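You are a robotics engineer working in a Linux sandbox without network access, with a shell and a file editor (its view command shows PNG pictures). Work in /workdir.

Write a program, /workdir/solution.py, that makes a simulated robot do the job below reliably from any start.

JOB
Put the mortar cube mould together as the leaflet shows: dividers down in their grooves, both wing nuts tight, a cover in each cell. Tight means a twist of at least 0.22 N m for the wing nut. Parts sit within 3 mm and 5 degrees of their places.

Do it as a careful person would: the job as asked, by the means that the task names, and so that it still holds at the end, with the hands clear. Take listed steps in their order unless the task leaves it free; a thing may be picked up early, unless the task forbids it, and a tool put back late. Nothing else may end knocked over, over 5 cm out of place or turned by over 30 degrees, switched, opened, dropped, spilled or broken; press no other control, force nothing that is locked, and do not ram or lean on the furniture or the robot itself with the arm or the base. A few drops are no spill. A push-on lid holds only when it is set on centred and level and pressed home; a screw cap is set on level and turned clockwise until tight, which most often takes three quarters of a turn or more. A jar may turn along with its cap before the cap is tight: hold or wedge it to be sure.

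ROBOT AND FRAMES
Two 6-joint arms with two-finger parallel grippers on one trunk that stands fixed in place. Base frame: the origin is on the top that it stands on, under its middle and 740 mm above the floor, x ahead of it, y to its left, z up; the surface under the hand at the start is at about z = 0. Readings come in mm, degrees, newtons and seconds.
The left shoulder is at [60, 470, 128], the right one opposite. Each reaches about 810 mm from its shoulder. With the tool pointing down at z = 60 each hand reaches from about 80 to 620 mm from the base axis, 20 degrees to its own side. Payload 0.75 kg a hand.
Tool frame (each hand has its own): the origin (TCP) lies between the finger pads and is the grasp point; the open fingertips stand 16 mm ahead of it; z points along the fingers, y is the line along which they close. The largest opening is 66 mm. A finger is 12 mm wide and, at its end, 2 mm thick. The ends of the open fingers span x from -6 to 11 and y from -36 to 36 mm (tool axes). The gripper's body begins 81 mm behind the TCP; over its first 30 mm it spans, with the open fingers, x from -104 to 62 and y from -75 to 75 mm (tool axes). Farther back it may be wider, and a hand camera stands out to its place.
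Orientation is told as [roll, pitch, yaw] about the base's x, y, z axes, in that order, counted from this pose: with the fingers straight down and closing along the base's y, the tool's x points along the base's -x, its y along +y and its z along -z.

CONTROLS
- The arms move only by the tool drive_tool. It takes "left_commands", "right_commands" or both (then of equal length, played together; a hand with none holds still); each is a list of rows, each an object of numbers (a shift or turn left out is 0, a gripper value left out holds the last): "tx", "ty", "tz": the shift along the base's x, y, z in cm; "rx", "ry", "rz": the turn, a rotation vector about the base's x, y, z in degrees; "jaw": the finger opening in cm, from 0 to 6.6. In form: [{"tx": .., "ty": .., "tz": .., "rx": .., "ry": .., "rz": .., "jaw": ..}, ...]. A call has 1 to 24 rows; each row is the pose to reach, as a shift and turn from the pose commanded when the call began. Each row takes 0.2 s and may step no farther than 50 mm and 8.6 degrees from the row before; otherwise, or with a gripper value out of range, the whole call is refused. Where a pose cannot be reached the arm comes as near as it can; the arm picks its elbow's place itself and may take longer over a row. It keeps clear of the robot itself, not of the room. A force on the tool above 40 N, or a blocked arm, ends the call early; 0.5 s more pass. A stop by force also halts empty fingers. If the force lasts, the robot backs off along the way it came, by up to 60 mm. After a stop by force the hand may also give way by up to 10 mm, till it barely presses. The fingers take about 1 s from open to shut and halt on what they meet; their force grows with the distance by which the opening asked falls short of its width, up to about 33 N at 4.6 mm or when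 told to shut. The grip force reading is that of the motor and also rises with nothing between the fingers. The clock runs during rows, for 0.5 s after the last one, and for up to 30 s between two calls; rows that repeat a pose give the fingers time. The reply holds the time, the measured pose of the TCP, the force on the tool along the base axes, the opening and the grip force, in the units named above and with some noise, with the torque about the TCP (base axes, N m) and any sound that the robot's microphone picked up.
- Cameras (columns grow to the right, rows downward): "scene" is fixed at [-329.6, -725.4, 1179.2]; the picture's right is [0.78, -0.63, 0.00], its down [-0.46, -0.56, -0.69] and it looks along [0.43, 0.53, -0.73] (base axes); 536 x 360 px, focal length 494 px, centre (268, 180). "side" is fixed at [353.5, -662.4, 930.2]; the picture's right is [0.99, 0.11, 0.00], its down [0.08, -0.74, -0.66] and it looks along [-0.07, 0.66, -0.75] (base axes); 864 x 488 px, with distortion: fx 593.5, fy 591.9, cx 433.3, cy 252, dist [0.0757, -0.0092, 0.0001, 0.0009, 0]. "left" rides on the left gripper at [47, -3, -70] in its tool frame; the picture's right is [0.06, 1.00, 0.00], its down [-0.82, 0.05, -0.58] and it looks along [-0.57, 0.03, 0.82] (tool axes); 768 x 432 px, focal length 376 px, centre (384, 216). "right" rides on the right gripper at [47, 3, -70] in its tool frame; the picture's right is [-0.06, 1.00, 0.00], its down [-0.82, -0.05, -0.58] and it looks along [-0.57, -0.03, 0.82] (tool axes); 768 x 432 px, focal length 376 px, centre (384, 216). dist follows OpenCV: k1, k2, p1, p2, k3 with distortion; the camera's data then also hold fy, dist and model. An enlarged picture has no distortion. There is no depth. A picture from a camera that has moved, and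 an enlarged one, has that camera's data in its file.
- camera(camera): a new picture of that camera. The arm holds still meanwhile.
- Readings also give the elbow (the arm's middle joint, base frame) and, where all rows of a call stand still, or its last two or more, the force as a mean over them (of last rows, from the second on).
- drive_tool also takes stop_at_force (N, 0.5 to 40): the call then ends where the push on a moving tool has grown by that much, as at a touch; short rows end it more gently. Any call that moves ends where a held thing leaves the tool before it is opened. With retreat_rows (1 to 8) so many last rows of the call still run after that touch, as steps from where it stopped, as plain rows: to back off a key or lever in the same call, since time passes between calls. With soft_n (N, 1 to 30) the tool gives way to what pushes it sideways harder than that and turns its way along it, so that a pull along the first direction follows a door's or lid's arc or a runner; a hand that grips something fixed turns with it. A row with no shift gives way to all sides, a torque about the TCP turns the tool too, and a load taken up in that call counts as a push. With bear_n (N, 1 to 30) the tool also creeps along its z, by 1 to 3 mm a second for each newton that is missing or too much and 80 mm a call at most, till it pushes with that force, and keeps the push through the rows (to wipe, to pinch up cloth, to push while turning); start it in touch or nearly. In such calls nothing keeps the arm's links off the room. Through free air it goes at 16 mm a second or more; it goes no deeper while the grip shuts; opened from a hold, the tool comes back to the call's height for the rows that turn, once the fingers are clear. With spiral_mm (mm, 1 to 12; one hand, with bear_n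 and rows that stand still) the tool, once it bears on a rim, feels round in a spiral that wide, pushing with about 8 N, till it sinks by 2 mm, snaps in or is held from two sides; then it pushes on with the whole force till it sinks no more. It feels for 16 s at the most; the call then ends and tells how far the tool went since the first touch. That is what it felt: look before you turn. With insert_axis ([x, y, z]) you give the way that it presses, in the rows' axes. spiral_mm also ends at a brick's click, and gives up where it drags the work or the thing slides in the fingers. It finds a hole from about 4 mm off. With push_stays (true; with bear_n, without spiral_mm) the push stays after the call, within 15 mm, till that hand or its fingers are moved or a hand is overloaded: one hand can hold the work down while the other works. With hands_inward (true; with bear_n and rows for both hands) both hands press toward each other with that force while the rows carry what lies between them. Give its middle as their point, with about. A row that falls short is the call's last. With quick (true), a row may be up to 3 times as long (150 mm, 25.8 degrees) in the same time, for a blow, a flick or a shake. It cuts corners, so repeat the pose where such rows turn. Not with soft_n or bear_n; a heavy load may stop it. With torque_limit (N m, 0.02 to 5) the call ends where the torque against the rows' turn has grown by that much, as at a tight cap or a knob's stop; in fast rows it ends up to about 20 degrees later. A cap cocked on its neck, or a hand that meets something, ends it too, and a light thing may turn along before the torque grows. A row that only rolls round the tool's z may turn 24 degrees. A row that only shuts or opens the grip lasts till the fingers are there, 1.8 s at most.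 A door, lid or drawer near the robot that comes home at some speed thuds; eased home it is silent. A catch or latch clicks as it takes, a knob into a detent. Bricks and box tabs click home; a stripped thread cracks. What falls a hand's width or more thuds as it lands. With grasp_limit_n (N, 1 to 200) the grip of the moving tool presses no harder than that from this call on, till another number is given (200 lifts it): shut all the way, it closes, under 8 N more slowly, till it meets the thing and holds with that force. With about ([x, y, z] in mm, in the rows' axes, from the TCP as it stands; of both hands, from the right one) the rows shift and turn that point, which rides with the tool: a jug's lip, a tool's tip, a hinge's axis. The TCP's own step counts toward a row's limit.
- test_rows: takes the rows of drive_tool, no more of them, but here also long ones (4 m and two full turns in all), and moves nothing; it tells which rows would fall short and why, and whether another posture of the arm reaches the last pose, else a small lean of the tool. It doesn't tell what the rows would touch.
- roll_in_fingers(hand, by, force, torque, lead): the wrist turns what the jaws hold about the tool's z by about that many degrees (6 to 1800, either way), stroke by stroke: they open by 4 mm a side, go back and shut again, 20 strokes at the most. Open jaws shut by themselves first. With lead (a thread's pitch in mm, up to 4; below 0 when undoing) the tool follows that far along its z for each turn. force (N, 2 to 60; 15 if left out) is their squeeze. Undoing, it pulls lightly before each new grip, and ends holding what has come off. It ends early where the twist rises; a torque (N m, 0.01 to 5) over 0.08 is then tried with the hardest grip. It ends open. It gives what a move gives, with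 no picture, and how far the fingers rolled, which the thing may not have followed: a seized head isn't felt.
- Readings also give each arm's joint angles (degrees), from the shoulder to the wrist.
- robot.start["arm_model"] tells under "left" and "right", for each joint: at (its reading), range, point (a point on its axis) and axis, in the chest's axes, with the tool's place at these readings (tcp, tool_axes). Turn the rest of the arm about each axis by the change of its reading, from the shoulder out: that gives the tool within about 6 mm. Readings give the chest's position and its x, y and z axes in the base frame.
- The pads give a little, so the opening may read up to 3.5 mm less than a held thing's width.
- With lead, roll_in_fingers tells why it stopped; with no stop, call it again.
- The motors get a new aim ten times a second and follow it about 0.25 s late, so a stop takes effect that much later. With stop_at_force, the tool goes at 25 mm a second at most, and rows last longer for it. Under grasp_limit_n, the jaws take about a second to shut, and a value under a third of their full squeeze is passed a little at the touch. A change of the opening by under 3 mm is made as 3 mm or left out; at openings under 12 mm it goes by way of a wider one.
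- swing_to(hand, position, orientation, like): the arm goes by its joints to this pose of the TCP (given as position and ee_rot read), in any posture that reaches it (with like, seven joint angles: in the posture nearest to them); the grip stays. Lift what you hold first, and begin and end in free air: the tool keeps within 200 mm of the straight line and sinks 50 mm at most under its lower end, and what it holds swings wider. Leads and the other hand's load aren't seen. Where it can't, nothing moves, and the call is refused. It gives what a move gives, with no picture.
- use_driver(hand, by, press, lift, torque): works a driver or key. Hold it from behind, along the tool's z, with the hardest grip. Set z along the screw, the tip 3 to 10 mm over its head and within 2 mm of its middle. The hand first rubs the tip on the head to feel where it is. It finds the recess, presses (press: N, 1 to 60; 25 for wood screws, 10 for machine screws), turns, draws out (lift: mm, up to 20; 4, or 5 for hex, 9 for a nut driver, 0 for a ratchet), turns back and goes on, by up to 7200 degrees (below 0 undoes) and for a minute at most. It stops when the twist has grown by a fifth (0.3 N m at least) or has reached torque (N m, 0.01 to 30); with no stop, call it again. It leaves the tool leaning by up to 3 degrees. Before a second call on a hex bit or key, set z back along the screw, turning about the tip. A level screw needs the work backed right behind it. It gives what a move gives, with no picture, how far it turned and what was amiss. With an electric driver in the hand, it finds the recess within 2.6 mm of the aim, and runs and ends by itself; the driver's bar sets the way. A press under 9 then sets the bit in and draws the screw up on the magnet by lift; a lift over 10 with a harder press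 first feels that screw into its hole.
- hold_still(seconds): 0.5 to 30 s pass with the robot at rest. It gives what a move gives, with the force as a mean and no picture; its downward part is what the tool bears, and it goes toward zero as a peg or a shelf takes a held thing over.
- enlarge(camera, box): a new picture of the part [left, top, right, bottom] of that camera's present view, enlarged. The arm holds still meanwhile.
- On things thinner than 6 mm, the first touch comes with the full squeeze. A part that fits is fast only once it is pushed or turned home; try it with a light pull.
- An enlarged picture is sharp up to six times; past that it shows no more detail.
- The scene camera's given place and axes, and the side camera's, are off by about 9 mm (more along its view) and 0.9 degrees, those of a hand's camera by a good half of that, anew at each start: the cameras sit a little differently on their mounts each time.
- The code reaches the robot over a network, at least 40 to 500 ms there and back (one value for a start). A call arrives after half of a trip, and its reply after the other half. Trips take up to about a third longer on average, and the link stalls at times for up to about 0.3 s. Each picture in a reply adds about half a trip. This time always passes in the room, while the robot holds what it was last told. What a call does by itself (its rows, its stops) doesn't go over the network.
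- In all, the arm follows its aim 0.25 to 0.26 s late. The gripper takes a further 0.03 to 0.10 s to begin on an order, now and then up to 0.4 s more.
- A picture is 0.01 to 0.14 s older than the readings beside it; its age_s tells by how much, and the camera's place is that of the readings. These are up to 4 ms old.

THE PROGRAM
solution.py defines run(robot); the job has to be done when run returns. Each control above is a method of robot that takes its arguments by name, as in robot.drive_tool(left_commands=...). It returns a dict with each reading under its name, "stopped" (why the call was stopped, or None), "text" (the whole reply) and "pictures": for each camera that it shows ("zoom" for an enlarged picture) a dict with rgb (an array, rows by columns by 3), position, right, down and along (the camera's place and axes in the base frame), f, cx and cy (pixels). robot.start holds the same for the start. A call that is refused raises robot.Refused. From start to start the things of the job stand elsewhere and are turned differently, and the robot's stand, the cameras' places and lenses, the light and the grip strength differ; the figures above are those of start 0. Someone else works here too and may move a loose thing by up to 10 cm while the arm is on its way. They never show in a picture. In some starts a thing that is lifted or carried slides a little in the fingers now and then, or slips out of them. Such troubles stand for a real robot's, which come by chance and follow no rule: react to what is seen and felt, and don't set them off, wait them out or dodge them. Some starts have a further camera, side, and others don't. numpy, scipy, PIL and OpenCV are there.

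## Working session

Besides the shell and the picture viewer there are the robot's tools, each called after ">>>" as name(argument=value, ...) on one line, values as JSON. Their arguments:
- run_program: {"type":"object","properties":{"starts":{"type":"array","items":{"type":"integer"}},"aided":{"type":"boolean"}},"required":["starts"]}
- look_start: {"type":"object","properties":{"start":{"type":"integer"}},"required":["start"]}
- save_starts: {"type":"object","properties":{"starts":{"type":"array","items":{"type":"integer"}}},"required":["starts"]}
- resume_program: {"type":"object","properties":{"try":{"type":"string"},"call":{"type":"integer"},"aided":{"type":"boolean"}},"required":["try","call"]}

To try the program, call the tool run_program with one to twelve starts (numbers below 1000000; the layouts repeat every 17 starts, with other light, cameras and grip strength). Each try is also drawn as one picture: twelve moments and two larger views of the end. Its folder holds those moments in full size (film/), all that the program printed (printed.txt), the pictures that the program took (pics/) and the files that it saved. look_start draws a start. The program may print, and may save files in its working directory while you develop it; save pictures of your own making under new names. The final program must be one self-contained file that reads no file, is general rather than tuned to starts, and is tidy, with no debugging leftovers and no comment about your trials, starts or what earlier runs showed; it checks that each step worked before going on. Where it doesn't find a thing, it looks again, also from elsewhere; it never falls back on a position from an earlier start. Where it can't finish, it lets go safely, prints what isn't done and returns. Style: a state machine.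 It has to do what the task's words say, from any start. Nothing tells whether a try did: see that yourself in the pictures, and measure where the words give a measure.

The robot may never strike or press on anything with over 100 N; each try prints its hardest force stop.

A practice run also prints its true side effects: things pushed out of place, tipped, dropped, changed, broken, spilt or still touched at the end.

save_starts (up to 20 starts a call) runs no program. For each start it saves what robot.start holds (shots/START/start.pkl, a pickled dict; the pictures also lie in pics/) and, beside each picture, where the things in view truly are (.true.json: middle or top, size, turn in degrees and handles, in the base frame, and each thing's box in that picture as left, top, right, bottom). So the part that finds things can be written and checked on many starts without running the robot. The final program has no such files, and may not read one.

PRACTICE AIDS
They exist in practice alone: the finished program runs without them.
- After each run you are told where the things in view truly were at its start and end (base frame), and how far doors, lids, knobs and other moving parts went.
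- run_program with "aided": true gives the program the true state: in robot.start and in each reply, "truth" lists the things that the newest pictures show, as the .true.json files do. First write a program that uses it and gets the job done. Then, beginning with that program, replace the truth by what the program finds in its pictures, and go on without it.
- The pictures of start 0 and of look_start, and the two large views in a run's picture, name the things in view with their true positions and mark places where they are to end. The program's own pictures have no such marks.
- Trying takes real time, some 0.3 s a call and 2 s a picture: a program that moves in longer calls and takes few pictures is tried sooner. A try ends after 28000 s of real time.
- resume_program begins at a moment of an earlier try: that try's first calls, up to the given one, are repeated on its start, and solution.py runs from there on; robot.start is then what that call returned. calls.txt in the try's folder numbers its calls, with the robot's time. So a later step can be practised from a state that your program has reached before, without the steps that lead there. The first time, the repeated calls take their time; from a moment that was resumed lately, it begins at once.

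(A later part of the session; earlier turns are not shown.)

```bash
cd /workdir; cat src/e_bench.py
```

```text
# ---------------------------------------------------------------- what stands on the bench

# The shifts and turns, in the tool's axes, that flat pads leave to a part.
SLIPS = np.array([1, 0, 1, 0, 1, 0])


class Part(Body):
    """A thing at its pose on the table, on another thing or in a hand.

    A lost part keeps the pose where it was last thought to be.
    """

    def __init__(self, shape):
        self.shape, self.pose = shape, Pose(UPRIGHT, (0, 0))
        self.put(frame(X * 5000), (0, 0))
        self.lost, self.handled, self.seat, self.support = True, False, None, 0.0

    def put(self, T, sigma, on=None, rest=UPRIGHT):
        """T is told in the base frame; on carries it from now on, and sigma is told for T before the step rest."""
        self.on = on
        self.pose.expect((inv(on.T) if on else np.eye(4)) @ T @ inv(rest), sigma)
        self.chain = (on, self.pose, rest) if on else (self.pose, rest)

    def lay(self, T, shift, twist):
        """Put it on the table under T, with so many mm and degrees of doubt. A nut on its side may have rolled."""
        T, rest = settled(self.shape, T)
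        sigma, self.seat = flatly(shift, twist), None
        if self.shape is NUT and abs(rest[2, 2]) < 0.1:
            sigma[4], rest = 7, shifted(rest, -Z * rest[2, 3])
        self.put(T, sigma, rest=rest)

    def leave(self, T):
        """Put it at T, where it has fallen: on the table if that agrees, and else free in all ways."""
        self.lay(T, 2, 2)
        if np.abs(carry(self.T, self.shape.points) - carry(T, self.shape.points))[:, 2].max() > 3:
            self.put(T, (2, 3), rest=frame(-self.shape.middle))

    def likelier(self, T):
        """T, or the pose upside down that looks the same, whichever is more like the pose that it had."""
        if self.shape in REVERSIBLE and 2 * T[2, 2] + T[:3, 0] @ self.T[:3, 0] < 0:
            return T @ frame(2 * self.shape.middle, spin(Y, 180))
        return T

    def doubt(self, shift, twist):
        """Its present doubt, but so many mm and degrees at least in the ways that it can move."""
        return np.maximum(self.pose.doubt, np.repeat([shift, twist], 3)) * (self.pose.sigma > 0)


class Terrain:
    """The height of everything on the bench, as maps that are grown by some margins."""

    CELL, CORNER, SIZE = 1.5, np.array([-120.0, -640.0]), (640, 950)
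    MARGINS = np.array([1.5, 4.5, 12.0, 24.0])

    def __init__(self, bodies):
        height, maps, grown = np.full(self.SIZE[::-1], -99, np.float32), [], 0
        for points in sorted((carry(b.T, s.points) for b in bodies for s in b.shape.solids), key=lambda p: p[:, 2].max()):
            outline = cv2.convexHull(((points[:, :2] - self.CORNER) / self.CELL * 16).astype(np.int32))
            cv2.fillConvexPoly(height, outline, float(points[:, 2].max()), shift=4)
        for margin in self.MARGINS:
            across = 2 * round((margin - grown) / self.CELL) + 1
            height, grown = cv2.dilate(height, cv2.getStructuringElement(cv2.MORPH_ELLIPSE, (across, across))), margin
            maps.append(height + 0.8 * margin)
        self.maps = np.stack(maps, -1).reshape(-1, len(maps))

    def _over(self, poses, points):
        """Batch by batch: the heights of the points at these poses, and those of the maps under them."""
        points = np.c_[points, np.ones(len(points))].T.astype(np.float32)
        for some in np.array_split(poses.reshape(-1, 4, 4).astype(np.float32), poses.size // 8000 + 1):
            x, y, z = np.moveaxis(some[:, :3] @ points, 1, 0)
            column, row = ((((v - corner) / self.CELL + 0.5).astype(np.int32)).clip(0, size - 1)
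                           for v, corner, size in zip((x, y), self.CORNER, self.SIZE))
            yield z, self.maps[row * self.SIZE[0] + column]

    def room(self, poses, points):
        """For each pose: the widest margin that the points keep from everything, and their least height."""
        rooms = [(np.r_[0, self.MARGINS][(z[..., None] > maps).all(1).sum(1)], z.min(1)) for z, maps in self._over(poses, points)]
        return np.concatenate(rooms, 1).reshape(2, *poses.shape[:-2])

    def rise(self, hands, opening):
        """By how much each hand has to be raised for its fingers to be just clear of what is under them."""
        return np.concatenate([(maps[..., 0].clip(1.2) + 0.1 - z).max(1).clip(0)
                               for z, maps in self._over(hands, finger_skin(opening))])

    def hand_room(self, hands, opening):
        """The margins of the fingers and of the palm, with the table counted in."""
        margin, lowest = self.room(hands, finger_skin(opening))
        return margin * (lowest > 0.5), np.minimum(*self.room(hands, PALM.skin))


class Bench:
    """The robot's knowledge of the things around it, and the looks that keep it true."""

    AREA = (30, -380), (680, 620)

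    def __init__(self, robot):
        self.robot, self.arms = robot, [Arm(robot, "left"), Arm(robot, "right")]
        self.kit = [Part(shape) for shape, count in KIT.items() for _ in range(count)]
        (self.plate,), (rack,) = self.all(PLATE), self.all(RACK)
        for divider, x in zip(self.all(DIVIDER), RACK_SLOTS):
            divider.put(rack.T @ flat(x, 0, 0, RACK_FLOOR), (0.5, 1, 0.2, 0.2, 1, 0.5), rack.pose)
        self.leaflet, self.extent = None, np.array([(60.0, -200), (540, 575)])
        self.scene = robot.camera(camera="scene")["pictures"]["scene"]
        self.overhead = Pose(camera_frame(self.scene), (11, 0.7))

    def all(self, shape):
        return [p for p in self.kit if p.shape is shape]

    def group(self, part):
        """A part and what it carries."""
        return [part] + [p for p in self.kit if p.on is part.pose]

    def missing(self):
        """The lost parts, without those that are lost with what carries them."""
        lost = [p for p in self.kit if p.lost]
        return [p for p in lost if not any(p.on is other.pose for other in lost)]

    def mark(self, part, lost):
        for member in self.group(part):
            member.lost = lost
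        if not lost:
            self.take_in(part)

    def take_in(self, body):
        """Count the table as free up to where this body stands."""
        points = np.vstack([self.extent, carry(body.T, body.shape.points)[:, :2]])
        self.extent = np.array([points.min(0), points.max(0)])

    def fixtures(self):
        shift = np.mean([arm.calibration.shift for arm in self.arms], 0)
        return [Body(STAND, frame(shift))] + [self.leaflet] * bool(self.leaflet)

    def borders(self):
        """What may stand beyond the kit: the room's walls, and other work to the right."""
        right, (back, left) = self.extent[0, 1] - 18, self.extent[1] + 18
        foot = self.leaflet.T[0, 3] if self.leaflet else back
        blocks = [((-200, left, 0), (1000, 1000, 900)), ((back, -1000, 0), (1000, 1000, 900)),
                  ((150, -1000, 0), (back, right, 60)), ((150, -1000, 0), (back, right - 100, 100)),
                  ((foot, -1000, 0), (1000, right - 60, 300))]
        return [Body(block_shape(low, high), UPRIGHT) for low, high in blocks]

    def terrain(self, but=None):
        away = [but] + [arm.held for arm in self.arms]
        return Terrain([p for p in self.kit if p not in away] + self.fixtures() + self.borders())

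    def furnish(self, view, through=None):
        """Tell a view what stands in it; through is the arm whose camera it is."""
        view.bodies, view.screens = list(self.kit), self.fixtures()
        for arm in self.arms:
            hand = gripper(arm.hand, arm.gap)
            view.screens += hand[:2] if arm is through else hand + arm.limbs()
        return view

    def hand_view(self, arm):
        return self.furnish(View(self.robot.camera(camera=arm.name)["pictures"][arm.name], arm.hand, arm.mount), arm)

    def enlarged(self, low, high):
        return self.robot.enlarge(camera="scene", box=[*map(float, low), *map(float, high)])["pictures"]["zoom"]

    def scene_view(self, point, zoom):
        """An enlarged picture of the scene camera round a point."""
        whole = View(self.scene, self.overhead)
        half = whole.size / zoom / 2
        middle = whole.project(point)[0].clip(half, whole.size - half)
        return self.furnish(View(self.enlarged(middle - half, middle + half), self.overhead))

    def overview(self):
        """All that the scene camera sees, put together from nine enlarged pictures at one exposure."""
        whole = self.robot.camera(camera="scene")["pictures"]["scene"]["rgb"]
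        height, width = whole.shape[:2]
        rgb, third = cv2.resize(whole, None, fx=3, fy=3).astype(np.float32), np.array([width, height]) / 3
        for i, j in itertools.product((2, 1, 0), repeat=2):
            tile, patch = self.enlarged(third * (i, j), third * (i + 1, j + 1)), rgb[j * height:, i * width:][:height, :width]
            patch[:] = tile["rgb"] * np.median((patch + 1) / (tile["rgb"] + 1.0), (0, 1))
        return self.furnish(View(tile | {"rgb": rgb}, self.overhead))

    def find_leaflet(self, view):
        """Find the leaflet on its stand, which is in the way of hands and cameras."""
        self.leaflet = None
        self.furnish(view).bodies = []
        for _, T in Search(view, *self.AREA).guesses(Pattern([(LEAFLET, UPRIGHT)], 360), 1):
            pose = Pose(T, flatly(8, 1))
            view.bodies = [Body(LEAFLET, pose)]
            Fit([view], [pose])
            self.leaflet = Body(LEAFLET, pose.T)
            self.take_in(self.leaflet)
        self.furnish(view)

    def fits_in(self, body):
        """Whether a body keeps out of all the things whose places are known."""
        return all(body.distance(p) > -2 and norm(body.middle - p.middle) > 5
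                   for p in [p for p in self.kit if not p.lost] + self.fixtures()[:1]
                   if norm(body.middle - p.middle) < body.shape.radius + p.shape.radius)

    def discover(self, view, far=False, least=0.52):
        """Find lost parts on the table that a view supports at least so well.

        From far off, a place where one was missed is passed over.
        """
        if not self.missing():
            return
        view.bodies = [p for p in self.kit if not p.lost]
        search = Search(view, *self.AREA)
        for shape in KIT:
            wanted = [p for p in self.missing() if p.shape is shape]
            missed, finds = [p.middle for p in wanted if far], []
            rests = unlike(shape, rests_of(shape)) if any(p.handled for p in wanted) else LAID_OUT[shape]
            for rest in rests if wanted else ():
                members = [(p.shape, rest @ inv(wanted[0].T) @ p.T) for p in self.group(wanted[0])]
                pattern = Pattern(members, shape.period if rest is UPRIGHT and len(members) == 1 else 360)
                finds += [(weight, T @ rest) for weight, T in search.finds(pattern, len(wanted) + 3, least)]
            for _, T in sorted(finds, key=lambda find: -find[0]):
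                found = Body(shape, T)
                if wanted and self.fits_in(found) and all(norm(found.middle - place) > 8 for place in missed):
                    part = min(wanted, key=lambda p: norm(p.middle - found.middle))
                    wanted.remove(part)
                    part.lay(part.likelier(T), 2.5, 2)
                    self.mark(part, False)
                    for member in self.group(part):
                        search.cover(member)

    def rummage(self, view, part):
        """Find a lost part near where it was, however it lies and whatever it lies on."""
        shape, known = part.shape, [p for p in self.kit if not p.lost]
        view.bodies = [p for p in known if p.shape is shape]
        search = Search(view, part.middle[:2] - 100, part.middle[:2] + 100)
        guesses = [(score, T @ raised) for tumble in tumbles_of(shape) for height in (4, 45)
                   for raised in [shifted(tumble, Z * height)]
                   for score, T in search.guesses(Pattern([(shape, raised)], 360), 2)]
        views, finds = [copy.copy(view), self.scene_view(part.middle, 3.5)], []
        for view in views:
            view.screens = view.screens + known
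        for _, T in sorted(guesses, key=lambda guess: -guess[0])[:24]:
            pose = Pose(T @ frame(shape.middle), (4, 9))
            ray = Pose(frame(R=views[0].T[:3, :3]), (0, 0, 12, 0, 0, 0))
            body = Body(shape, ray, inv(ray.T), pose, frame(-shape.middle))
            for view in views:
                view.bodies = [body]
            fit = Fit(views, [pose, ray])
            support, length = fit.support()
            if support > 0.6 and fit.weakest([body]) > 0.4 and self.fits_in(body):
                finds.append(((support - 0.5) * length, body.T))
        if finds:
            part.leave(part.likelier(max(finds, key=lambda find: find[0])[1]))
            self.mark(part, False)

    def align_scene(self, views, free):
        """Fit the scene camera to the parts, or with free both to each other."""
        parts = [p for p in self.kit if not p.lost]
        loose = [p for p in parts if free and not p.on]
        for part in loose:
            part.lay(part.T, 12, 2)
        for view in views:
            view.bodies = parts
        self.overhead.expect(self.overhead.T, (11, 0.7) if free else (5, 0.3))
        Fit(views, [self.overhead] + [p.pose for p in loose])
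        for part in loose:
            part.lay(part.T, *((0.15, 0.1) if part is self.plate else (2.5, 1.5)))

    def look(self, arm, part=None, doubt=None, scene=False):
        """Fit the hand and the things in sight to new pictures; what they don't bear out counts as lost.

        A part that is asked for may be off by its given doubt or some times more, a loose wall may face
        the other way, and a held part may have slid or swung between the pads. Gives the hand's view.
        """
        views = [self.hand_view(arm)]
        if scene:
            views.append(self.scene_view(part.middle, 4 if part.shape.radius > 80 else 6))
        shown = [p for p in self.kit if p is part or any(len(Edges(view, p, 12)) > 3 for view in views)]
        known = [p for p in shown if not p.lost]
        before = {p.pose: (p.pose.T, p.doubt(0.15, 0.1)) for p in shown}
        before[arm.hand] = arm.T, 1.5 * arm.calibration.doubt(arm.q) + np.repeat([0.5, 0.1], 3) * (1 + arm.load / 2)
        guesses = [(1, 0, 0, UPRIGHT), (0.7, 1.5, 0.02, UPRIGHT), (0.7, 4, 0.05, UPRIGHT)]
        if not arm.calibration.ready:
            guesses[1:1] = [(0.8, 0, 0, UPRIGHT)] * 5
        elif arm.held:
            guesses += [(0.6, 2, 0.055, frame(-slide * SLIPS[:3] * arm.T[2, :3])) for slide in (11, 22)]
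            guesses += [(0.55, 2, 0.055, frame(R=spin(Y, swing))) for swing in (20, -20, 35, -35, 50, -50)]
        elif part and part.shape is WALL and not part.on and part.T[2, 2] > 0.9:
            guesses.insert(1, (1, 1, 0.01, frame(R=spin(Z, 180))))
        trials, shares = [], [0]
        for wanted, more, handicap, change in guesses:
            if min(shares) > wanted:
                break
            for pose, (T, sigma) in before.items():
                pose.expect(T, sigma + more * np.repeat([0.7, 0.15], 3) * (pose is arm.hand))
            if part:
                part.pose.expect(part.pose.T @ change, np.multiply(doubt, 1 + more * (SLIPS if arm.held else 1)))
            fit = Fit(views, list(before))
            supports = {p: (*fit.support(self.group(p)), fit.weakest(self.group(p))) for p in shown}
            shares = [fit.support(known)[0]] + ([np.mean(supports[part][::2])] if part else [])
            trials.append((np.mean(shares) - handicap, shares, supports, {pose: (pose.T, pose.spread) for pose in before}))
            _, shares, supports, after = max(trials, key=lambda trial: trial[0])
            if not known:
                break
        for pose, (T, spread) in after.items():
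            pose.T, pose.spread = T, spread
        sure, missing = shares[0] > (0.55 if arm.calibration.ready else 0.68), self.missing()
        for p, (support, length, weakest) in supports.items():
            seen, much = support > 0.5 and weakest > 0.33, length > 60 + 1.2 * p.shape.radius
            if not (seen and sure):
                p.pose.expect(*before[p.pose])
            if p is part:
                p.support = min(support, weakest + 0.15)
                self.mark(p, not seen)
            elif much and p in missing and support > 0.65 and weakest > 0.5:
                self.mark(p, False)
            elif much and not p.on and support < 0.3 and (sure or arm.calibration.ready):
                self.mark(p, True)
        hand = arm.hand.T if sure else arm.T
        if shares[0] > 0.68 and not arm.held and arm.hand.doubt[3:].max() < 0.2:
            arm.calibration.learn(arm.q, arm.hand)
        arm.seen_at(hand)
        return views[0]

    def route(self, arm, goal, jaw=None):
        """Take the hand, and what it holds, to these joint angles over everything in the way."""
        terrain, routes = self.terrain(), []
        points = [finger_skin(max(arm.gap, jaw or 0)), PALM.skin]
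        if arm.held:
            points.append(carry(chained(arm.held.chain[1:]), arm.held.shape.skin))

        def room(q):
            margin, lowest = terrain.room(arm.pose_at(q), np.vstack(points))
            return np.minimum(margin, lowest / 2 - 6)

        def climb(q, lift, fold):
            """Up from q; a stretched arm moves its shoulder and its elbow one at a time."""
            flex = max(55 - q[2], 0)
            up, bends = lift + flex / 2, (0, flex, flex + fold) if flex else (fold,)
            return np.clip([q + [0, -up, bend, 0, up - bend, 0] for bend in bends], np.minimum(q, arm.low), arm.high)

        ends = room(np.array([arm.q, goal]))
        for lift, fold in ((0, 0), (6, 0), (12, 0), (20, 0), (20, 12), (30, 0), (35, 20)):
            marks = [arm.q, *climb(arm.q, lift, fold), *climb(goal, lift, fold)[::-1], goal]
            marks = np.vstack([np.linspace(a, b, 8) for a, b in zip(marks, marks[1:])])
            marks[1:, 1] = np.maximum(marks[1:, 1], arm.farthest_back(marks[1:]))
            way = np.r_[0, np.cumsum(arm.duration(marks) + 1e-6)]

            def at(shares):
                return np.array([np.interp(shares * way[-1], way, column) for column in marks.T]).T

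            passed = at(np.linspace(0, 1, int(3 * way[-1]) + 3)[1:-1])
            gone = [np.max(np.abs(passed - q) * [1, 1, 1, 0.5, 0.5, 0.3], 1) for q in (arm.q, goal)]
            wanted = np.min([min(end, 0.4 * end) + degrees - 1 for end, degrees in zip(ends, gone)], 0).clip(max=24)
            routes.append((np.min(room(passed) - wanted), at(arm.eased(way[-1]))))
            if routes[-1][0] >= 0:
                break
        spare, path = max(routes, key=lambda route: route[0])
        if spare < -13:
            raise Trouble("no clear way for the %s hand" % arm.name)
        for leg in np.split(path, [-7]) if len(path) > 24 else [path]:
            arm.follow(leg, jaw)
        if np.abs(arm.q - goal).max() > 2.5:
            arm.slide(arm.pose_at(goal), 50)
        if np.abs(arm.q - goal).max() > 4:
            raise Trouble("the %s hand fell short" % arm.name)

    def park(self, but=None):
        """Take the arms out of each other's way and out of the scene camera's view."""
        for arm in self.arms:
            if arm is not but and np.abs(arm.q - arm.parked).max() > 4:
                self.route(arm, arm.parked)

    def reaches(self, arm, hands):
        self.park(but=arm)
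        return arm.reaches(hands)

    def travel(self, arm, T, jaw=None):
        self.park(but=arm)
        self.route(arm, arm.joints(T), jaw)

    def gaze(self, arms, point, roll=0, distance=330):
        """Bring the camera of one of these arms to face a point, and give that arm; None where none can."""
        terrain = self.terrain()
        for tilt, arm in itertools.product((0, -20, 20, -35, 35), arms):
            x, y, _ = point - arm.shoulder
            R = spin(Z, np.degrees(np.arctan2(y, x))) @ spin(Y, -tilt) @ spin(Z, roll) @ DOWN
            T = frame(point - R @ carry(arm.mount.T, Z * distance), R)
            if arm.room(arm.joints(T)) > 3 and min(terrain.hand_room(T, FULL_OPENING)) >= 24 and self.reaches(arm, [T]):
                self.travel(arm, T, FULL_OPENING)
                return arm
```

```bash
cd /workdir; cat src/i_job.py
```

```text
# ---------------------------------------------------------------- the job


class State(Enum):
    SURVEY = auto()
    CALIBRATE = auto()
    CHOOSE = auto()
    SEEK = auto()
    REACH = auto()
    GRASP = auto()
    CARRY = auto()
    SET_DOWN = auto()
    INSERT = auto()
    RELEASE = auto()
    CHECK = auto()
    TIGHTEN = auto()
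    RECOVER = auto()
    INSPECT = auto()
    DONE = auto()


class Job:
    """The state machine. Each state is the method of its name, which gives the next state."""

    PATIENCE = 18
    RUN_DOWN = 1750.0
    HOLD_DOUBT, SEAT_DOUBT = np.array([(1, 0.7, 1, 1.2, 2, 1.2), (1, 1, 1.5, 1.2, 1.2, 1.5)])

    def __init__(self, robot):
        self.robot, self.bench = robot, Bench(robot)
        self.steps = leaflet_steps(self.bench.plate, self.bench.all(WALL))
        self.move, self.wrenches, self.tightened = None, {}, 0
        self.setbacks, self.snags, self.failed, self.sought = 0, 0, [], []
        self.surveyed = self.inspected = False

    def run(self):
        state = State.SURVEY
        while state is not State.DONE:
            try:
                state = getattr(self, state.name.lower())()
            except (Trouble, self.robot.Refused) as trouble:
                print("%s: %s" % (state.name.lower(), trouble))
                self.setbacks += 1
                state = State.RECOVER if self.setbacks < self.PATIENCE + 5 else State.DONE
        self.finish()

    @property
    def open_seats(self):
        """The empty seats of the first step that has any."""
        return next((empty for step in self.steps if (empty := self.empty(step))), [])

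    def empty(self, seats):
        return [seat for seat in seats if not any(part.seat is seat for part in self.bench.kit)]

    @property
    def tight(self):
        return self.tightened == 3

    def progress(self):
        self.setbacks, self.failed, self.sought = 0, [], []

    def survey(self):
        """Find the kit with the scene camera."""
        bench = self.bench
        for arm in bench.arms:
            arm.find_camera()
        bench.park()
        view = bench.overview()
        for _ in range(2):
            bench.find_leaflet(view)
            bench.discover(view, far=True)
            bench.align_scene([view], free=True)
        self.surveyed = True
        return State.CHOOSE

    def calibrate(self):
        """Learn where a hand truly is from looks at the kit in many postures."""
        bench = self.bench
        arm = next(arm for arm in bench.arms if not arm.calibration.ready)
        plate = np.array([330.0, 80, 0]) if bench.plate.lost else bench.plate.T[:3, 3]
        side = np.array([360, 100 + 290 * arm.side, 0])
        for share, roll, distance in ((0, 0, 330), (0.5, -50, 330), (1, 0, 330), (0, 70, 280), (1, 140, 280),
                                      (0, -70, 260), (1, -130, 260)):
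            if bench.gaze([arm], plate + share * (side - plate), roll, distance):
                count, view = len(arm.calibration.sightings), bench.look(arm)
                if len(arm.calibration.sightings) > count:
                    bench.discover(view)
        if not arm.calibration.ready:
            raise Trouble("the %s hand's pictures do not fit the kit" % arm.name)
        bench.park()
        bench.align_scene([bench.scene_view(plate, zoom) for zoom in (2.5, 5)], free=False)
        return State.CHOOSE

    def choose(self):
        """Decide what is to be done next."""
        bench, seats = self.bench, self.open_seats
        if self.setbacks >= self.PATIENCE:
            return State.DONE
        if not self.surveyed:
            return State.SURVEY
        if not all(arm.calibration.ready for arm in bench.arms):
            return State.CALIBRATE
        if any(part not in self.sought for part in bench.missing()):
            return State.SEEK
        if not seats:
            return State.DONE if self.inspected else State.INSPECT
        if seats[0].shape is COVER and not self.tight:
            return State.TIGHTEN
        parts = [p for p in bench.all(seats[0].shape) if not (p.seat or p.lost or bench.plate.lost)]
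        if any(seat.takes(part) for seat in seats for part in parts):
            self.progress()
            return State.CHOOSE
        self.sought = self.sought if parts else []
        in_the_way = [part for part in parts if np.all(np.abs(carry(inv(bench.plate.T), part.middle)[:2]) < PLATE.points.max(0)[:2])]
        self.plan([Planner(bench, part) for part in in_the_way or parts], seats)
        return State.REACH

    def plan(self, planners, seats):
        """Take the cheapest Move that is in reach; one that has failed counts as dearer.

        Where there is none, the parts are to be looked for anew.
        """
        def cost(move):
            return move.cost + 2 * sum(move.arm is old.arm and move.part is old.part
                                       and angle(move.grip.T[:3, 1], old.grip.T[:3, 1]) < 20 for old in self.failed)

        shape = (seats or [self.move.part])[0].shape
        upright = [UPRIGHT] + LEANING.get(shape, [])
        for rests, dearest in (([], 8), (upright, 25), (upright + FALLEN.get(shape, []), np.inf)):
            moves = sorted((move for planner in planners for move in planner.moves(seats, rests)), key=cost)
            for move in moves[:30]:
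                if cost(move) < dearest and move.in_reach(self.bench):
                    self.move = move
                    return
        for planner in planners:
            self.bench.mark(planner.part, True)
        raise Trouble("no way is found to take a %s to its place" % shape.name)

    def seek(self):
        """Look for lost parts: where they were, with the scene camera, and then all over the table."""
        bench = self.bench

        def look_at(point, roll, distance=330, part=None):
            arms = sorted(bench.arms, key=lambda arm: norm(point - arm.shoulder))
            if bench.missing() and (arm := bench.gaze(arms, point, roll, distance)):
                return bench.look(arm, part, part and part.doubt(1, 1))

        for part, (roll, distance) in itertools.product(bench.missing(), ((0, 290), (70, 240), (-70, 240))):
            if part.lost and part.T[0, 3] < 1000 and (view := look_at(part.middle * [1, 1, 0], roll, distance, part.on and part)):
                if part.lost and part.handled:
                    bench.rummage(view, part)
                bench.discover(view)
        if bench.missing():
            bench.park()
            bench.discover(bench.overview(), far=True)
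        for roll, y, x in itertools.product((0, 70, -70), (-220, 0, 220, 440), (200, 440)):
            if view := look_at(np.array([x, y, 0.0]), roll):
                bench.discover(view)
        self.sought = bench.missing()
        self.setbacks += 3 * bool(self.sought)
        return State.CHOOSE

    def reach(self):
        """Bring the open hand before the part and look at it from there."""
        bench, move = self.bench, self.move
        before = move.part.T
        bench.travel(move.arm, move.taking(APPROACH), move.grip.opening)
        view = bench.look(move.arm, move.part, move.part.doubt(1.5, 1.5), scene=move.part.pose.sigma.all())
        if move.part.support < 0.72:
            lost = move.part.lost
            bench.mark(move.part, True)
            bench.discover(view, least=max(move.part.support + 0.05, 0.52))
            bench.mark(move.part, lost and move.part.lost)
        if move.part.lost:
            raise Trouble("the %s is not where it was" % move.part.shape.name)
        off = step_between(before, move.part.T)
        if norm(off[:3]) > 5 or norm(off[3:]) > 6:
            raise Trouble("the %s has moved" % move.part.shape.name)
        return State.GRASP

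    def grasp(self):
        """Shut the fingers on the part and lift it."""
        move = self.move
        arm, part = move.arm, move.part
        self.failed.append(move)
        arm.slide(move.taking(12), 100)
        arm.settle(move.taking(12), 1.2, 2)
        arm.slide(move.taking(), 50)
        arm.settle(move.taking(), 1.5, 2)
        if norm(arm.miss(move.taking())[0]) > 4:
            raise Trouble("the fingers do not get round the %s" % part.shape.name)
        if move.rise:
            arm.slide(shifted(move.taking(), -Z * 2.5), 15, relax=False, free=False)
            if norm(arm.force) > 22:
                arm.relax()
        arm.grip(0)
        arm.wait()
        if not arm.grips(move.grip.width):
            raise Trouble("the fingers have missed the %s" % part.shape.name)
        self.failed.pop()
        lift = 60 if part.on is self.bench.plate.pose else 25
        arm.held, part.handled, self.snags = part, True, 0
        if self.wrenches.pop(part, None):
            self.tightened = 0
        part.put(shifted(arm.T, -Z * move.rise) @ inv(move.grip.T), self.HOLD_DOUBT, arm.hand, inv(move.grip.T @ frame(PAD)))
        arm.slide(shifted(arm.T, Z * lift), 60)
        return State.CARRY

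    def watch(self, planned=True):
        """See how the part sits in the hand; it has to sit much as the Move was planned for."""
        move = self.move
        move.part.pose.T = nudge(frame(PAD), SLIPS * step_between(frame(PAD), move.part.pose.T))
        self.bench.look(move.arm, move.part, self.HOLD_DOUBT * (1 + SLIPS * (not planned)), scene=True)
        if move.part.lost or not move.arm.grips(move.grip.width):
            raise Trouble("the %s is not seen in the hand" % move.part.shape.name)
        off = step_between(move.grip.T, move.hold)
        if planned and max(norm(off[:3]), norm(off[3:])) > 8:
            raise Trouble("the %s has slid in the fingers" % move.part.shape.name)

    def carry(self):
        """Plan anew from the hold that the hand has got, and bring the part over its place.

        A hold that gives trouble again and again is given up: the part then goes to the table.
        """
        bench = self.bench
        self.watch(planned=False)
        down = self.setbacks >= self.PATIENCE or self.snags >= 3
        self.plan([Planner(bench, self.move.part, self.move)], [] if down else self.open_seats)
        move = self.move
        bench.travel(move.arm, move.setting(move.seat.depth + 12))
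        self.watch()
        return State.INSERT if move.seat.on else State.SET_DOWN

    def set_down(self):
        """Stand the part on the table, to take it anew from there."""
        move = self.move
        end = max(move.early - 4, 0)
        move.arm.slide(move.setting(end + 5), 50, relax=False)
        move.arm.slide(move.setting(end - 1.5), 15, relax=False, free=False)
        return State.RELEASE

    def insert(self):
        """Lower the part into its seat, and feel round where it stays up."""
        move = self.move
        for attempt, aside in enumerate(0.9 * np.array([(0, 0), (0, 0), (0, 0), (1, 0), (-1, 0), (0, 1), (0, -1)])):
            self.line_up(aside)
            if (move.part.shape is not DIVIDER or self.probe(aside, 3.5 + attempt / 2)) and self.lower(aside):
                return State.RELEASE
            move.arm.slide(shifted(move.arm.T, Z * 4), 20)
            self.watch()
        self.failed.append(move)
        raise Trouble("the %s does not go down" % move.part.shape.name)

    def line_up(self, aside):
        """Bring the part just over its seat. The joints are most exact in small steps that go on the same way."""
        move = self.move
        for within in (0.9, 1.0, 1.2, 1.5):
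            for height in (11, 7.5, 4.5, 2):
                move.arm.slide(move.setting(move.seat.depth + height, aside), 30, relax=False)
                if height == 7.5:
                    self.watch()
            twist = np.radians(wrap(yaw_of(move.part.T) - yaw_of(move.place))) * move.part.shape.radius
            if np.hypot(norm(move.off[:2] - aside), twist) < within:
                return

    def probe(self, aside, depth):
        """Dip a part with blunt edges by a few mm, so that it hardly presses if it catches. True when it has entered."""
        move = self.move
        move.arm.slide(move.setting(move.seat.depth - depth, aside), 15, relax=False, free=False)
        self.watch(planned=False)
        return move.foot.max() < move.seat.depth - 1.1

    def lower(self, aside):
        """Go down by stages for as long as the part follows. True when it is home, or will slide there."""
        move = self.move
        end = move.early or -4
        for height in [*np.arange(min(move.seat.depth, move.foot.max()) - 7, end + 4, -16), end, end - 2]:
            move.arm.slide(move.setting(height, aside), 20, relax=False, free=False)
            self.watch(planned=False)
            top, upright = move.foot.max(), angle(move.part.T[:3, 2], Z) < 5
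            if top > max(height, 0) + 5.5 or not upright or height <= end and top < max(end, 0) + 3:
                break
        return top < move.seat.guided and upright

    def release(self):
        """Let go and back off."""
        move = self.move
        arm, part = move.arm, move.part
        arm.relax()
        if move.seat.on and move.foot.max() > 4:
            self.jog()
        arm.grip(move.grip.opening)
        arm.held = None
        if move.seat.on:
            part.put(move.place, self.SEAT_DOUBT, move.seat.on)
        else:
            part.lay(move.place, 3, 4)
        arm.slide(arm.T @ frame(-Z * APPROACH), 60)
        if move.seat.on:
            return State.CHECK
        self.bench.look(arm, part, part.pose.sigma)
        self.setbacks += 1
        return State.CHOOSE

    def check(self):
        """See whether the part sits right, and from other sides if it doesn't seem to."""
        bench, move = self.bench, self.move
        for roll in (None, 70, -70):
            if roll is None or bench.gaze([move.arm], move.part.middle, roll, 220):
                move.part.put(move.place, self.SEAT_DOUBT, move.seat.on)
                bench.look(move.arm, move.part, self.SEAT_DOUBT, scene=True)
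                if move.seat.takes(move.part):
                    print("a %s is in place" % move.part.shape.name)
                    self.progress()
                    return State.CHOOSE
        self.failed.append(move)
        raise Trouble("the %s does not sit right" % move.part.shape.name)

    def jog(self):
        """Rock a part that is not yet down between loose fingers, so that it slips off any edge that it rests on."""
        arm, middle = self.move.arm, self.move.arm.T
        arm.grip(self.move.grip.width + 4)
        for side in (1, -1, 1, 0):
            arm.slide(middle @ frame(Y * 4 * side), 20, free=False)

    def tighten(self):
        """One stroke at a nut. The collar rocks, so the first nut is run down before either is made tight."""
        for nut in self.bench.all(NUT):
            self.wrenches[nut] = self.wrenches.get(nut) or Wrench(self.bench, nut)
        first, second = self.wrenches.values()
        if first.turned < self.RUN_DOWN - 20 and not self.tightened:
            if first.stroke(min(self.RUN_DOWN - first.turned, 180)):
                first.turned = self.RUN_DOWN
            return State.CHOOSE
        wrench = (second, first, second)[self.tightened]
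        if wrench.stroke():
            print("a wing nut is tight after %.1f turns" % (wrench.turned / 360))
            self.tightened += 1
            self.progress()
        elif wrench.turned > 2 * self.RUN_DOWN:
            raise Trouble("a wing nut does not get tight")
        return State.CHOOSE

    def recover(self):
        """Get the hands free after a trouble, and go on with the part if it is still held."""
        bench, move = self.bench, self.move
        for arm in bench.arms:
            arm.wait()
            if arm.held and arm.grips(move.grip.width):
                self.snags += 1
                bench.mark(arm.held, False)
                over = move.seat.depth + 12 - move.foot.min() if norm(move.off[:2]) < 30 and move.seat.on else 0
                arm.slide(shifted(arm.T, Z * max(over, 8)), 40)
                return State.CARRY
            if arm.held:
                arm.held.lay(arm.held.T, 5, 5)
                bench.mark(arm.held, True)
                arm.held = None
            if arm.jaw == 0:
                arm.grip(move.grip.opening)
            if min(bench.terrain().hand_room(arm.T, arm.gap)) < 12:
                arm.slide(arm.T @ frame(-Z * 35), 60)
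        return State.CHOOSE

    def inspect(self):
        """Look at the covers once more, now that all is together."""
        bench = self.bench
        arm = bench.gaze(bench.arms, bench.plate.T[:3, 3] + Z * WALL_TOP, 0, 240)
        for cover in bench.all(COVER) if arm else ():
            seat = cover.seat
            bench.look(arm, cover, self.SEAT_DOUBT, scene=True)
            if not seat.takes(cover):
                raise Trouble("a cover does not sit right")
        self.inspected = True
        return State.CHOOSE

    def finish(self):
        """Let go of what is held, take the hands away and tell what is left."""
        try:
            for arm in self.bench.arms:
                if arm.held:
                    arm.slide(shifted(arm.T, -Z * arm.held.T[2, 3]), 25, free=False, expect_stop=True, stop_at_force=12)
                    arm.grip(self.move.grip.opening)
                    arm.held = None
                    arm.slide(shifted(arm.T, Z * 60), 60)
            self.bench.park()
        except (Trouble, self.robot.Refused) as trouble:
            print("finish: %s" % trouble)
        left = [seat.shape.name for step in self.steps for seat in self.empty(step)]
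        left += [] if self.tight else ["tightening the wing nuts"]
        print("Not done: " + ", ".join(left) if left else "The mould is together.")


def run(robot):
    Job(robot).run()
```

```bash
cd /workdir; cat src/c_vision.py
```

```text
# ---------------------------------------------------------------- fitting shapes to pictures


class Pose:
    """A rigid transform that a fit may change; sigma is its doubt in its own axes (mm, degrees)."""

    def __init__(self, T, sigma):
        self.expect(T, sigma)

    def expect(self, T, sigma):
        self.T, self.prior = T.copy(), T.copy()
        sigma = np.asarray(sigma, float)
        self.sigma = np.repeat(sigma, 3) if len(sigma) == 2 else sigma
        self.spread = np.diag(self.sigma ** 2)

    @property
    def doubt(self):
        return np.sqrt(np.diag(self.spread))


def flatly(shift, twist):
    """The doubt of a thing that stands on something level."""
    return np.array([shift, shift, 0, 0, 0, twist])


def chained(chain):
    T = np.eye(4)
    for link in chain:
        T = T @ (link.T if isinstance(link, Pose) else link)
    return T


class Body:
    """A shape at the end of a chain of transforms."""

    def __init__(self, shape, *chain):
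        self.shape, self.chain = shape, chain

    @property
    def T(self):
        return chained(self.chain)

    @property
    def middle(self):
        return carry(self.T, self.shape.middle)

    def distance(self, other):
        return min(a.shape.distance(carry(inv(a.T) @ b.T, b.shape.skin)) for a, b in ((self, other), (other, self)))


def paints(rgb):
    """How much each colour looks like each kind of surface, from 0 to 1."""
    r, g, b = np.moveaxis(np.asarray(rgb, np.float32) + 3, -1, 0)
    warm, yellow, blue = np.log(r / g), np.log(g / b), np.log(b / r)

    def above(value, limit, width):
        return np.clip((value - limit) / width + 0.5, 0, 1)

    return {
        "orange": above(warm, 0.36, 0.16),
        "brass": np.maximum(above(yellow, 0.55, 0.3) * above(-warm, -0.52, 0.2), above(g, 200, 40)),
        "wood": above(-blue, 0.3, 0.2) * above(-warm, -0.55, 0.2),
        "blue": above(blue, 0.3, 0.2),
        "grey": above(-np.abs(blue), -0.45, 0.2),
        "dark": above(-np.abs(blue), -0.3, 0.2) * above(-g, -130, 60),
        "white": above(-np.abs(blue), -0.45, 0.2) * above(g, 90, 40),
    }


class View:
    """One picture, the chain that leads to its camera, and what stands in it."""

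    def __init__(self, picture, *chain):
        rgb = picture["rgb"]
        self.f, self.centre = picture["f"], np.array([picture["cx"], picture["cy"]]) - 0.5
        if np.any(picture.get("dist", 0)):
            lens = np.array([[self.f, 0, self.centre[0]], [0, picture.get("fy", self.f), self.centre[1]], [0, 0, 1]])
            plain = lens.copy()
            plain[1, 1] = self.f
            rgb = cv2.undistort(rgb, lens, np.asarray(picture["dist"], float), None, plain)
        self.rgb, self.chain = rgb, chain
        self.size = np.array(rgb.shape[1::-1])
        self.bodies, self.screens = [], []
        self._levels = {}

    @property
    def T(self):
        return chained(self.chain)

    def level(self, step):
        """The picture, smoothed for reading it at steps of so many pixels."""
        if step not in self._levels:
            self._levels[step] = cv2.GaussianBlur(self.rgb.astype(np.float32), (0, 0), 0.6 * step)
        return self._levels[step]

    def project(self, points):
        local = carry(inv(self.T), points)
        depth = np.maximum(local[..., 2], 1e-3)
        return self.centre + self.f * local[..., :2] / depth[..., None], depth

    def inside(self, pixels, margin=2):
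        return np.all((pixels > margin) & (pixels < self.size - 1 - margin), -1)

    def hidden(self, points, paint=None):
        """Which points lie behind something, or behind something of this paint."""
        eye, hidden = self.T[:3, 3], np.zeros(len(points), bool)
        for body in self.bodies + self.screens:
            if paint in (None, body.shape.paint):
                back = inv(body.T)
                hidden |= body.shape.hides(carry(back, points), carry(back, eye))
        return hidden

    def read(self, pixels, step=1):
        pixels = pixels.astype(np.float32)
        return cv2.remap(self.level(step), pixels[..., 0], pixels[..., 1], cv2.INTER_LINEAR,
                         borderMode=cv2.BORDER_REPLICATE)


def camera_frame(picture):
    R = np.array([picture["right"], picture["down"], picture["along"]], float).T
    u, _, v = np.linalg.svd(R)
    return frame(picture["position"], u @ v)


class Edges:
    """The edge samples of one body that one view should show, and what it shows near them.

    A face should have its body's paint, unless it is seen so flatly that it mirrors what is around it.
    """

    PEAKS, GRAZING = 4, (0.2, 0.55)

    def __init__(self, view, body, spacing=5.0):
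        self.view, self.body = view, body
        T, camera = body.T, view.T
        eye = carry(inv(T), camera[:3, 3])
        s, run = body.shape.edges_for(eye)
        ray = unit(eye - s[:, 0])
        facing = np.einsum("nkj,nj->nk", s[:, 2:4], ray)
        pixels, depth = view.project(carry(T, s[:, 0]))
        tangent = view.project(carry(T, s[:, 0] + 0.1 * s[:, 1]))[0] - pixels
        keep = (facing.max(1) > 0.03) & (depth > 15) & view.inside(pixels) & (norm(np.cross(s[:, 1], ray), axis=1) > 0.2)
        stride = norm(np.diff(pixels, axis=0, prepend=pixels[:1]), axis=1).clip(0, spacing)
        keep &= np.diff(np.floor(np.cumsum(stride) / spacing + 1e-6), prepend=-1) > 0
        index = np.flatnonzero(keep)
        if len(index):
            lifted = s[index, 0] + 0.15 * unit(s[index, 2] + s[index, 3]) + 0.6 * ray[index]
            index = index[~view.hidden(carry(T, lifted))]
        self.index, self.local, self.run = index, s[index, 0], run[index]
        self.pixels, self.scale = pixels[index], view.f / depth[index]
        self.across = unit(np.cross(s[index, 1], ray[index])) @ T[:3, :3].T
        self.tangent = unit(tangent[index])
        self.normal = self.tangent[:, ::-1] * [-1, 1]
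        reach = [np.sum((view.project(carry(T, self.local + 0.1 * s[index, k]))[0] - self.pixels) * self.normal, 1)
                 for k in (4, 5)]
        own_colour = np.interp(facing[index], self.GRAZING, (0, 0.85)).T
        self.painted = [np.max(own_colour * (side * np.array(reach) > 0), 0)[:, None] for side in (-1, 1)]

    def __len__(self):
        return len(self.index)

    def offsets(self):
        """How far each sample has moved across its edge since it was laid out, in pixels."""
        return np.sum((self.view.project(carry(self.body.T, self.local))[0] - self.pixels) * self.normal, 1)

    def slopes(self, columns, count):
        """Change of those offsets with each free number of the poses."""
        points, camera = carry(self.body.T, self.local), self.view.T
        local = carry(inv(camera), points)
        g = np.c_[self.normal, -np.sum(self.normal * local[:, :2], 1) / local[:, 2]]
        g = (g * (self.view.f / local[:, 2:])) @ camera[:3, :3].T
        J = np.zeros((len(self), count))
        for chain, sign in ((self.body.chain, 1), (self.view.chain, -1)):
            for k, link in enumerate(chain):
                if isinstance(link, Pose) and link in columns:
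                    W = chained(chain[:k + 1])
                    block = np.c_[g @ W[:3, :3], np.radians(np.cross(points - W[:3, 3], g) @ W[:3, :3])]
                    J[:, columns[link]] += sign * block[:, link.sigma > 0]
        return J

    def search(self, reach):
        """Find the colour steps within reach pixels across each sample."""
        self.step = step = int(np.clip(2 ** np.ceil(np.log2(max(reach / 24, 1))), 1, 8))
        half = int(reach / step) + 4
        across = np.arange(-half, half + 1) * step
        line = self.pixels[:, None] + across[:, None] * self.normal[:, None]
        colour = np.mean([self.view.read(line + t * step * self.tangent[:, None], step) for t in (-1.6, 0, 1.6)], 0)
        level = np.sqrt(colour + 10)
        change = np.zeros(colour.shape[:2])
        change[:, 1:-1] = norm(level[:, 2:] - level[:, :-2], axis=2)
        change[~self.view.inside(line, 0)] = 0
        strength = change ** 2 / (change ** 2 + 0.6 ** 2)
        paint = paints(colour)[self.body.shape.paint]
        for side, painted in zip((2, -2), self.painted):
            strength *= 1 - painted * (1 - np.roll(paint, side, 1))
        left, right = np.roll(change, 1, 1), np.roll(change, -1, 1)
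        strength[(change <= left) | (change < right) | (change < 0.15)] = 0
        strength[:, :2] = strength[:, -2:] = 0
        place = across + step * 0.5 * (right - left) / np.maximum(2 * change - left - right, 1e-6)
        best = np.argsort(-strength * (1 - 0.3 * np.abs(across) / across[-1]), 1)[:, :self.PEAKS]
        self.strength = np.take_along_axis(strength, best, 1)
        self.found = np.where(self.strength > 0, np.take_along_axis(place, best, 1), 1e3)
        self.tolerance = np.hypot(0.7 * step, 0.2 * self.scale)
        shared = np.bincount(self.run)[self.run]
        self.weight = 1 / ((0.4 * step) ** 2 + shared * ((0.2 * step) ** 2 + (0.08 * self.scale) ** 2))

    def matches(self):
        """For each sample, from 0 to 1, how well the picture shows an edge where it now lies."""
        miss = (self.found - self.offsets()[:, None]) / (1.5 * self.tolerance[:, None])
        return (np.minimum(self.strength * 1.6, 1) * np.exp(-0.5 * miss ** 2)).max(1)

    def faint(self):
        """Which samples have the same paint on both sides, so that they may well not show."""
        camera, faint = self.view.T, np.ones(len(self), bool)
        for side in (-1, 1):
            beside = self.pixels + side * self.normal * (1 + self.scale[:, None])
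            rays = np.c_[(beside - self.view.centre) / self.view.f, np.ones(len(self))]
            faint &= self.view.hidden(carry(camera, rays * (self.view.f / self.scale[:, None] + 80)), self.body.shape.paint)
        return faint


class Fit:
    """Moves the given poses till the edges of the views' bodies lie on the pictures' edges.

    Each round searches less widely than the last. While the search is still wide it narrows slowly.
    """

    random = np.random.default_rng(0)

    def __init__(self, views, poses, rounds=3, spacing=5.0, reach=90):
        self.columns, self.count = {}, 0
        for pose in poses:
            free = int(np.sum(pose.sigma > 0))
            self.columns[pose] = slice(self.count, self.count + free)
            self.count += free
        self.sigma = np.concatenate([p.sigma[p.sigma > 0] for p in poses] + [[]])
        spread, done = np.diag(self.sigma ** 2), 0
        for k in range(rounds + 3):
            self.edges = [e for v in views for b in v.bodies if len(e := Edges(v, b, spacing))]
            if not self.edges:
                return
            J = [e.slopes(self.columns, self.count) for e in self.edges]
            doubts = [np.sqrt(np.einsum("ij,ij->i", j @ spread, j)) for j in J]
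            for e, doubt in zip(self.edges, doubts):
                e.search(np.clip(2.5 * np.percentile(doubt, 80) + 0.6 * e.scale.mean(), 5, reach))
            wide = np.percentile(np.concatenate(doubts), 80) > 12
            if self.count:
                covariance = self._solve(np.vstack(J), np.concatenate(doubts), spread, 24 if k == 0 or wide else 6)
                spread = (0.15 if wide else 0.02) * spread + 9 * covariance
            done += not wide
            if done == rounds:
                break
        for pose, columns in self.columns.items():
            pose.spread = np.zeros((6, 6))
            pose.spread[np.ix_(pose.sigma > 0, pose.sigma > 0)] = covariance[columns, columns]

    def _solve(self, J, doubt, spread, tries):
        found, strength, tolerance, weight = (
            np.concatenate([getattr(e, name) for e in self.edges])
            for name in ("found", "strength", "tolerance", "weight"))
        away = np.concatenate([step_between(p.prior, p.T)[p.sigma > 0] for p in self.columns])
        prior = self.sigma ** -2
        worth = 0.25 * np.sqrt(np.minimum(weight * tolerance ** 2, 1))

        def likeness(steps, width):
            miss = (found - (steps @ J.T)[..., None]) / width[:, None]
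            return strength * np.exp(-0.5 * np.minimum(miss * miss, 60))

        def score(steps, width):
            return 4 * likeness(steps, width).max(-1) @ worth - 0.5 * (away + steps) ** 2 @ prior

        def improve(steps, width):
            like = likeness(steps, width)
            total = like.sum(-1)
            aim = (like * found).sum(-1) / np.maximum(total, 1e-12)
            w = weight * (tolerance / width) ** 2 * total / (total + 0.25)
            H = np.array([(J.T * row) @ J for row in w]) + np.diag(prior)
            return np.linalg.solve(H, ((w * aim) @ J - prior * away)[..., None])[..., 0], H

        root = np.linalg.cholesky(spread + 1e-12 * np.eye(self.count))
        draws = self.random.standard_normal((12 * tries, self.count)) @ root.T
        draws = draws[np.argsort(-score(draws, np.hypot(tolerance, 0.3 * doubt)))[:tries]]
        steps = np.vstack([np.zeros(self.count), draws])
        for part in (0.5, 0.35, 0.25, 0.17, 0.11, 0.07, 0.04, 0.02):
            steps = improve(steps, np.hypot(tolerance, part * doubt))[0]
        steps = np.vstack([np.zeros(self.count), steps])
        steps = steps[np.argsort(-score(steps, 1.5 * tolerance))[:3]]
        for part in (1.5, 1.2, 1, 1, 1):
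            steps, H = improve(steps, part * tolerance)
        best = np.argmax(score(steps, tolerance))
        for pose, columns in self.columns.items():
            step = np.zeros(6)
            step[pose.sigma > 0] = steps[best, columns]
            pose.T = nudge(pose.T, step)
        return np.linalg.inv(H[best])

    def support(self, bodies=None):
        """The share of the edges, of all bodies or of these, that the pictures confirm, and their length in mm."""
        chosen = [e for e in self.edges if bodies is None or e.body in bodies]
        if not chosen:
            return 0.0, 0.0
        length, match, faint = np.concatenate([(5 / e.scale, e.matches(), e.faint()) for e in chosen], 1)
        return float(np.average(match, weights=1 - 0.7 * faint * (1 - match))), float(length.sum())

    def weakest(self, bodies):
        """That share for the edges that pin the first body along one of its axes, for the axis where it is least."""
        chosen = [e for e in self.edges if e.body in bodies]
        if not chosen:
            return 0.0
        match, faint = np.concatenate([(e.matches(), e.faint()) for e in chosen], 1)
        weights = (np.vstack([e.across for e in chosen]) @ bodies[0].T[:3, :3]).T ** 2 * (1 - 0.7 * faint * (1 - match))
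        return float(np.min((weights @ match + 5 * self.support(bodies)[0]) / (weights.sum(1) + 5)))
```

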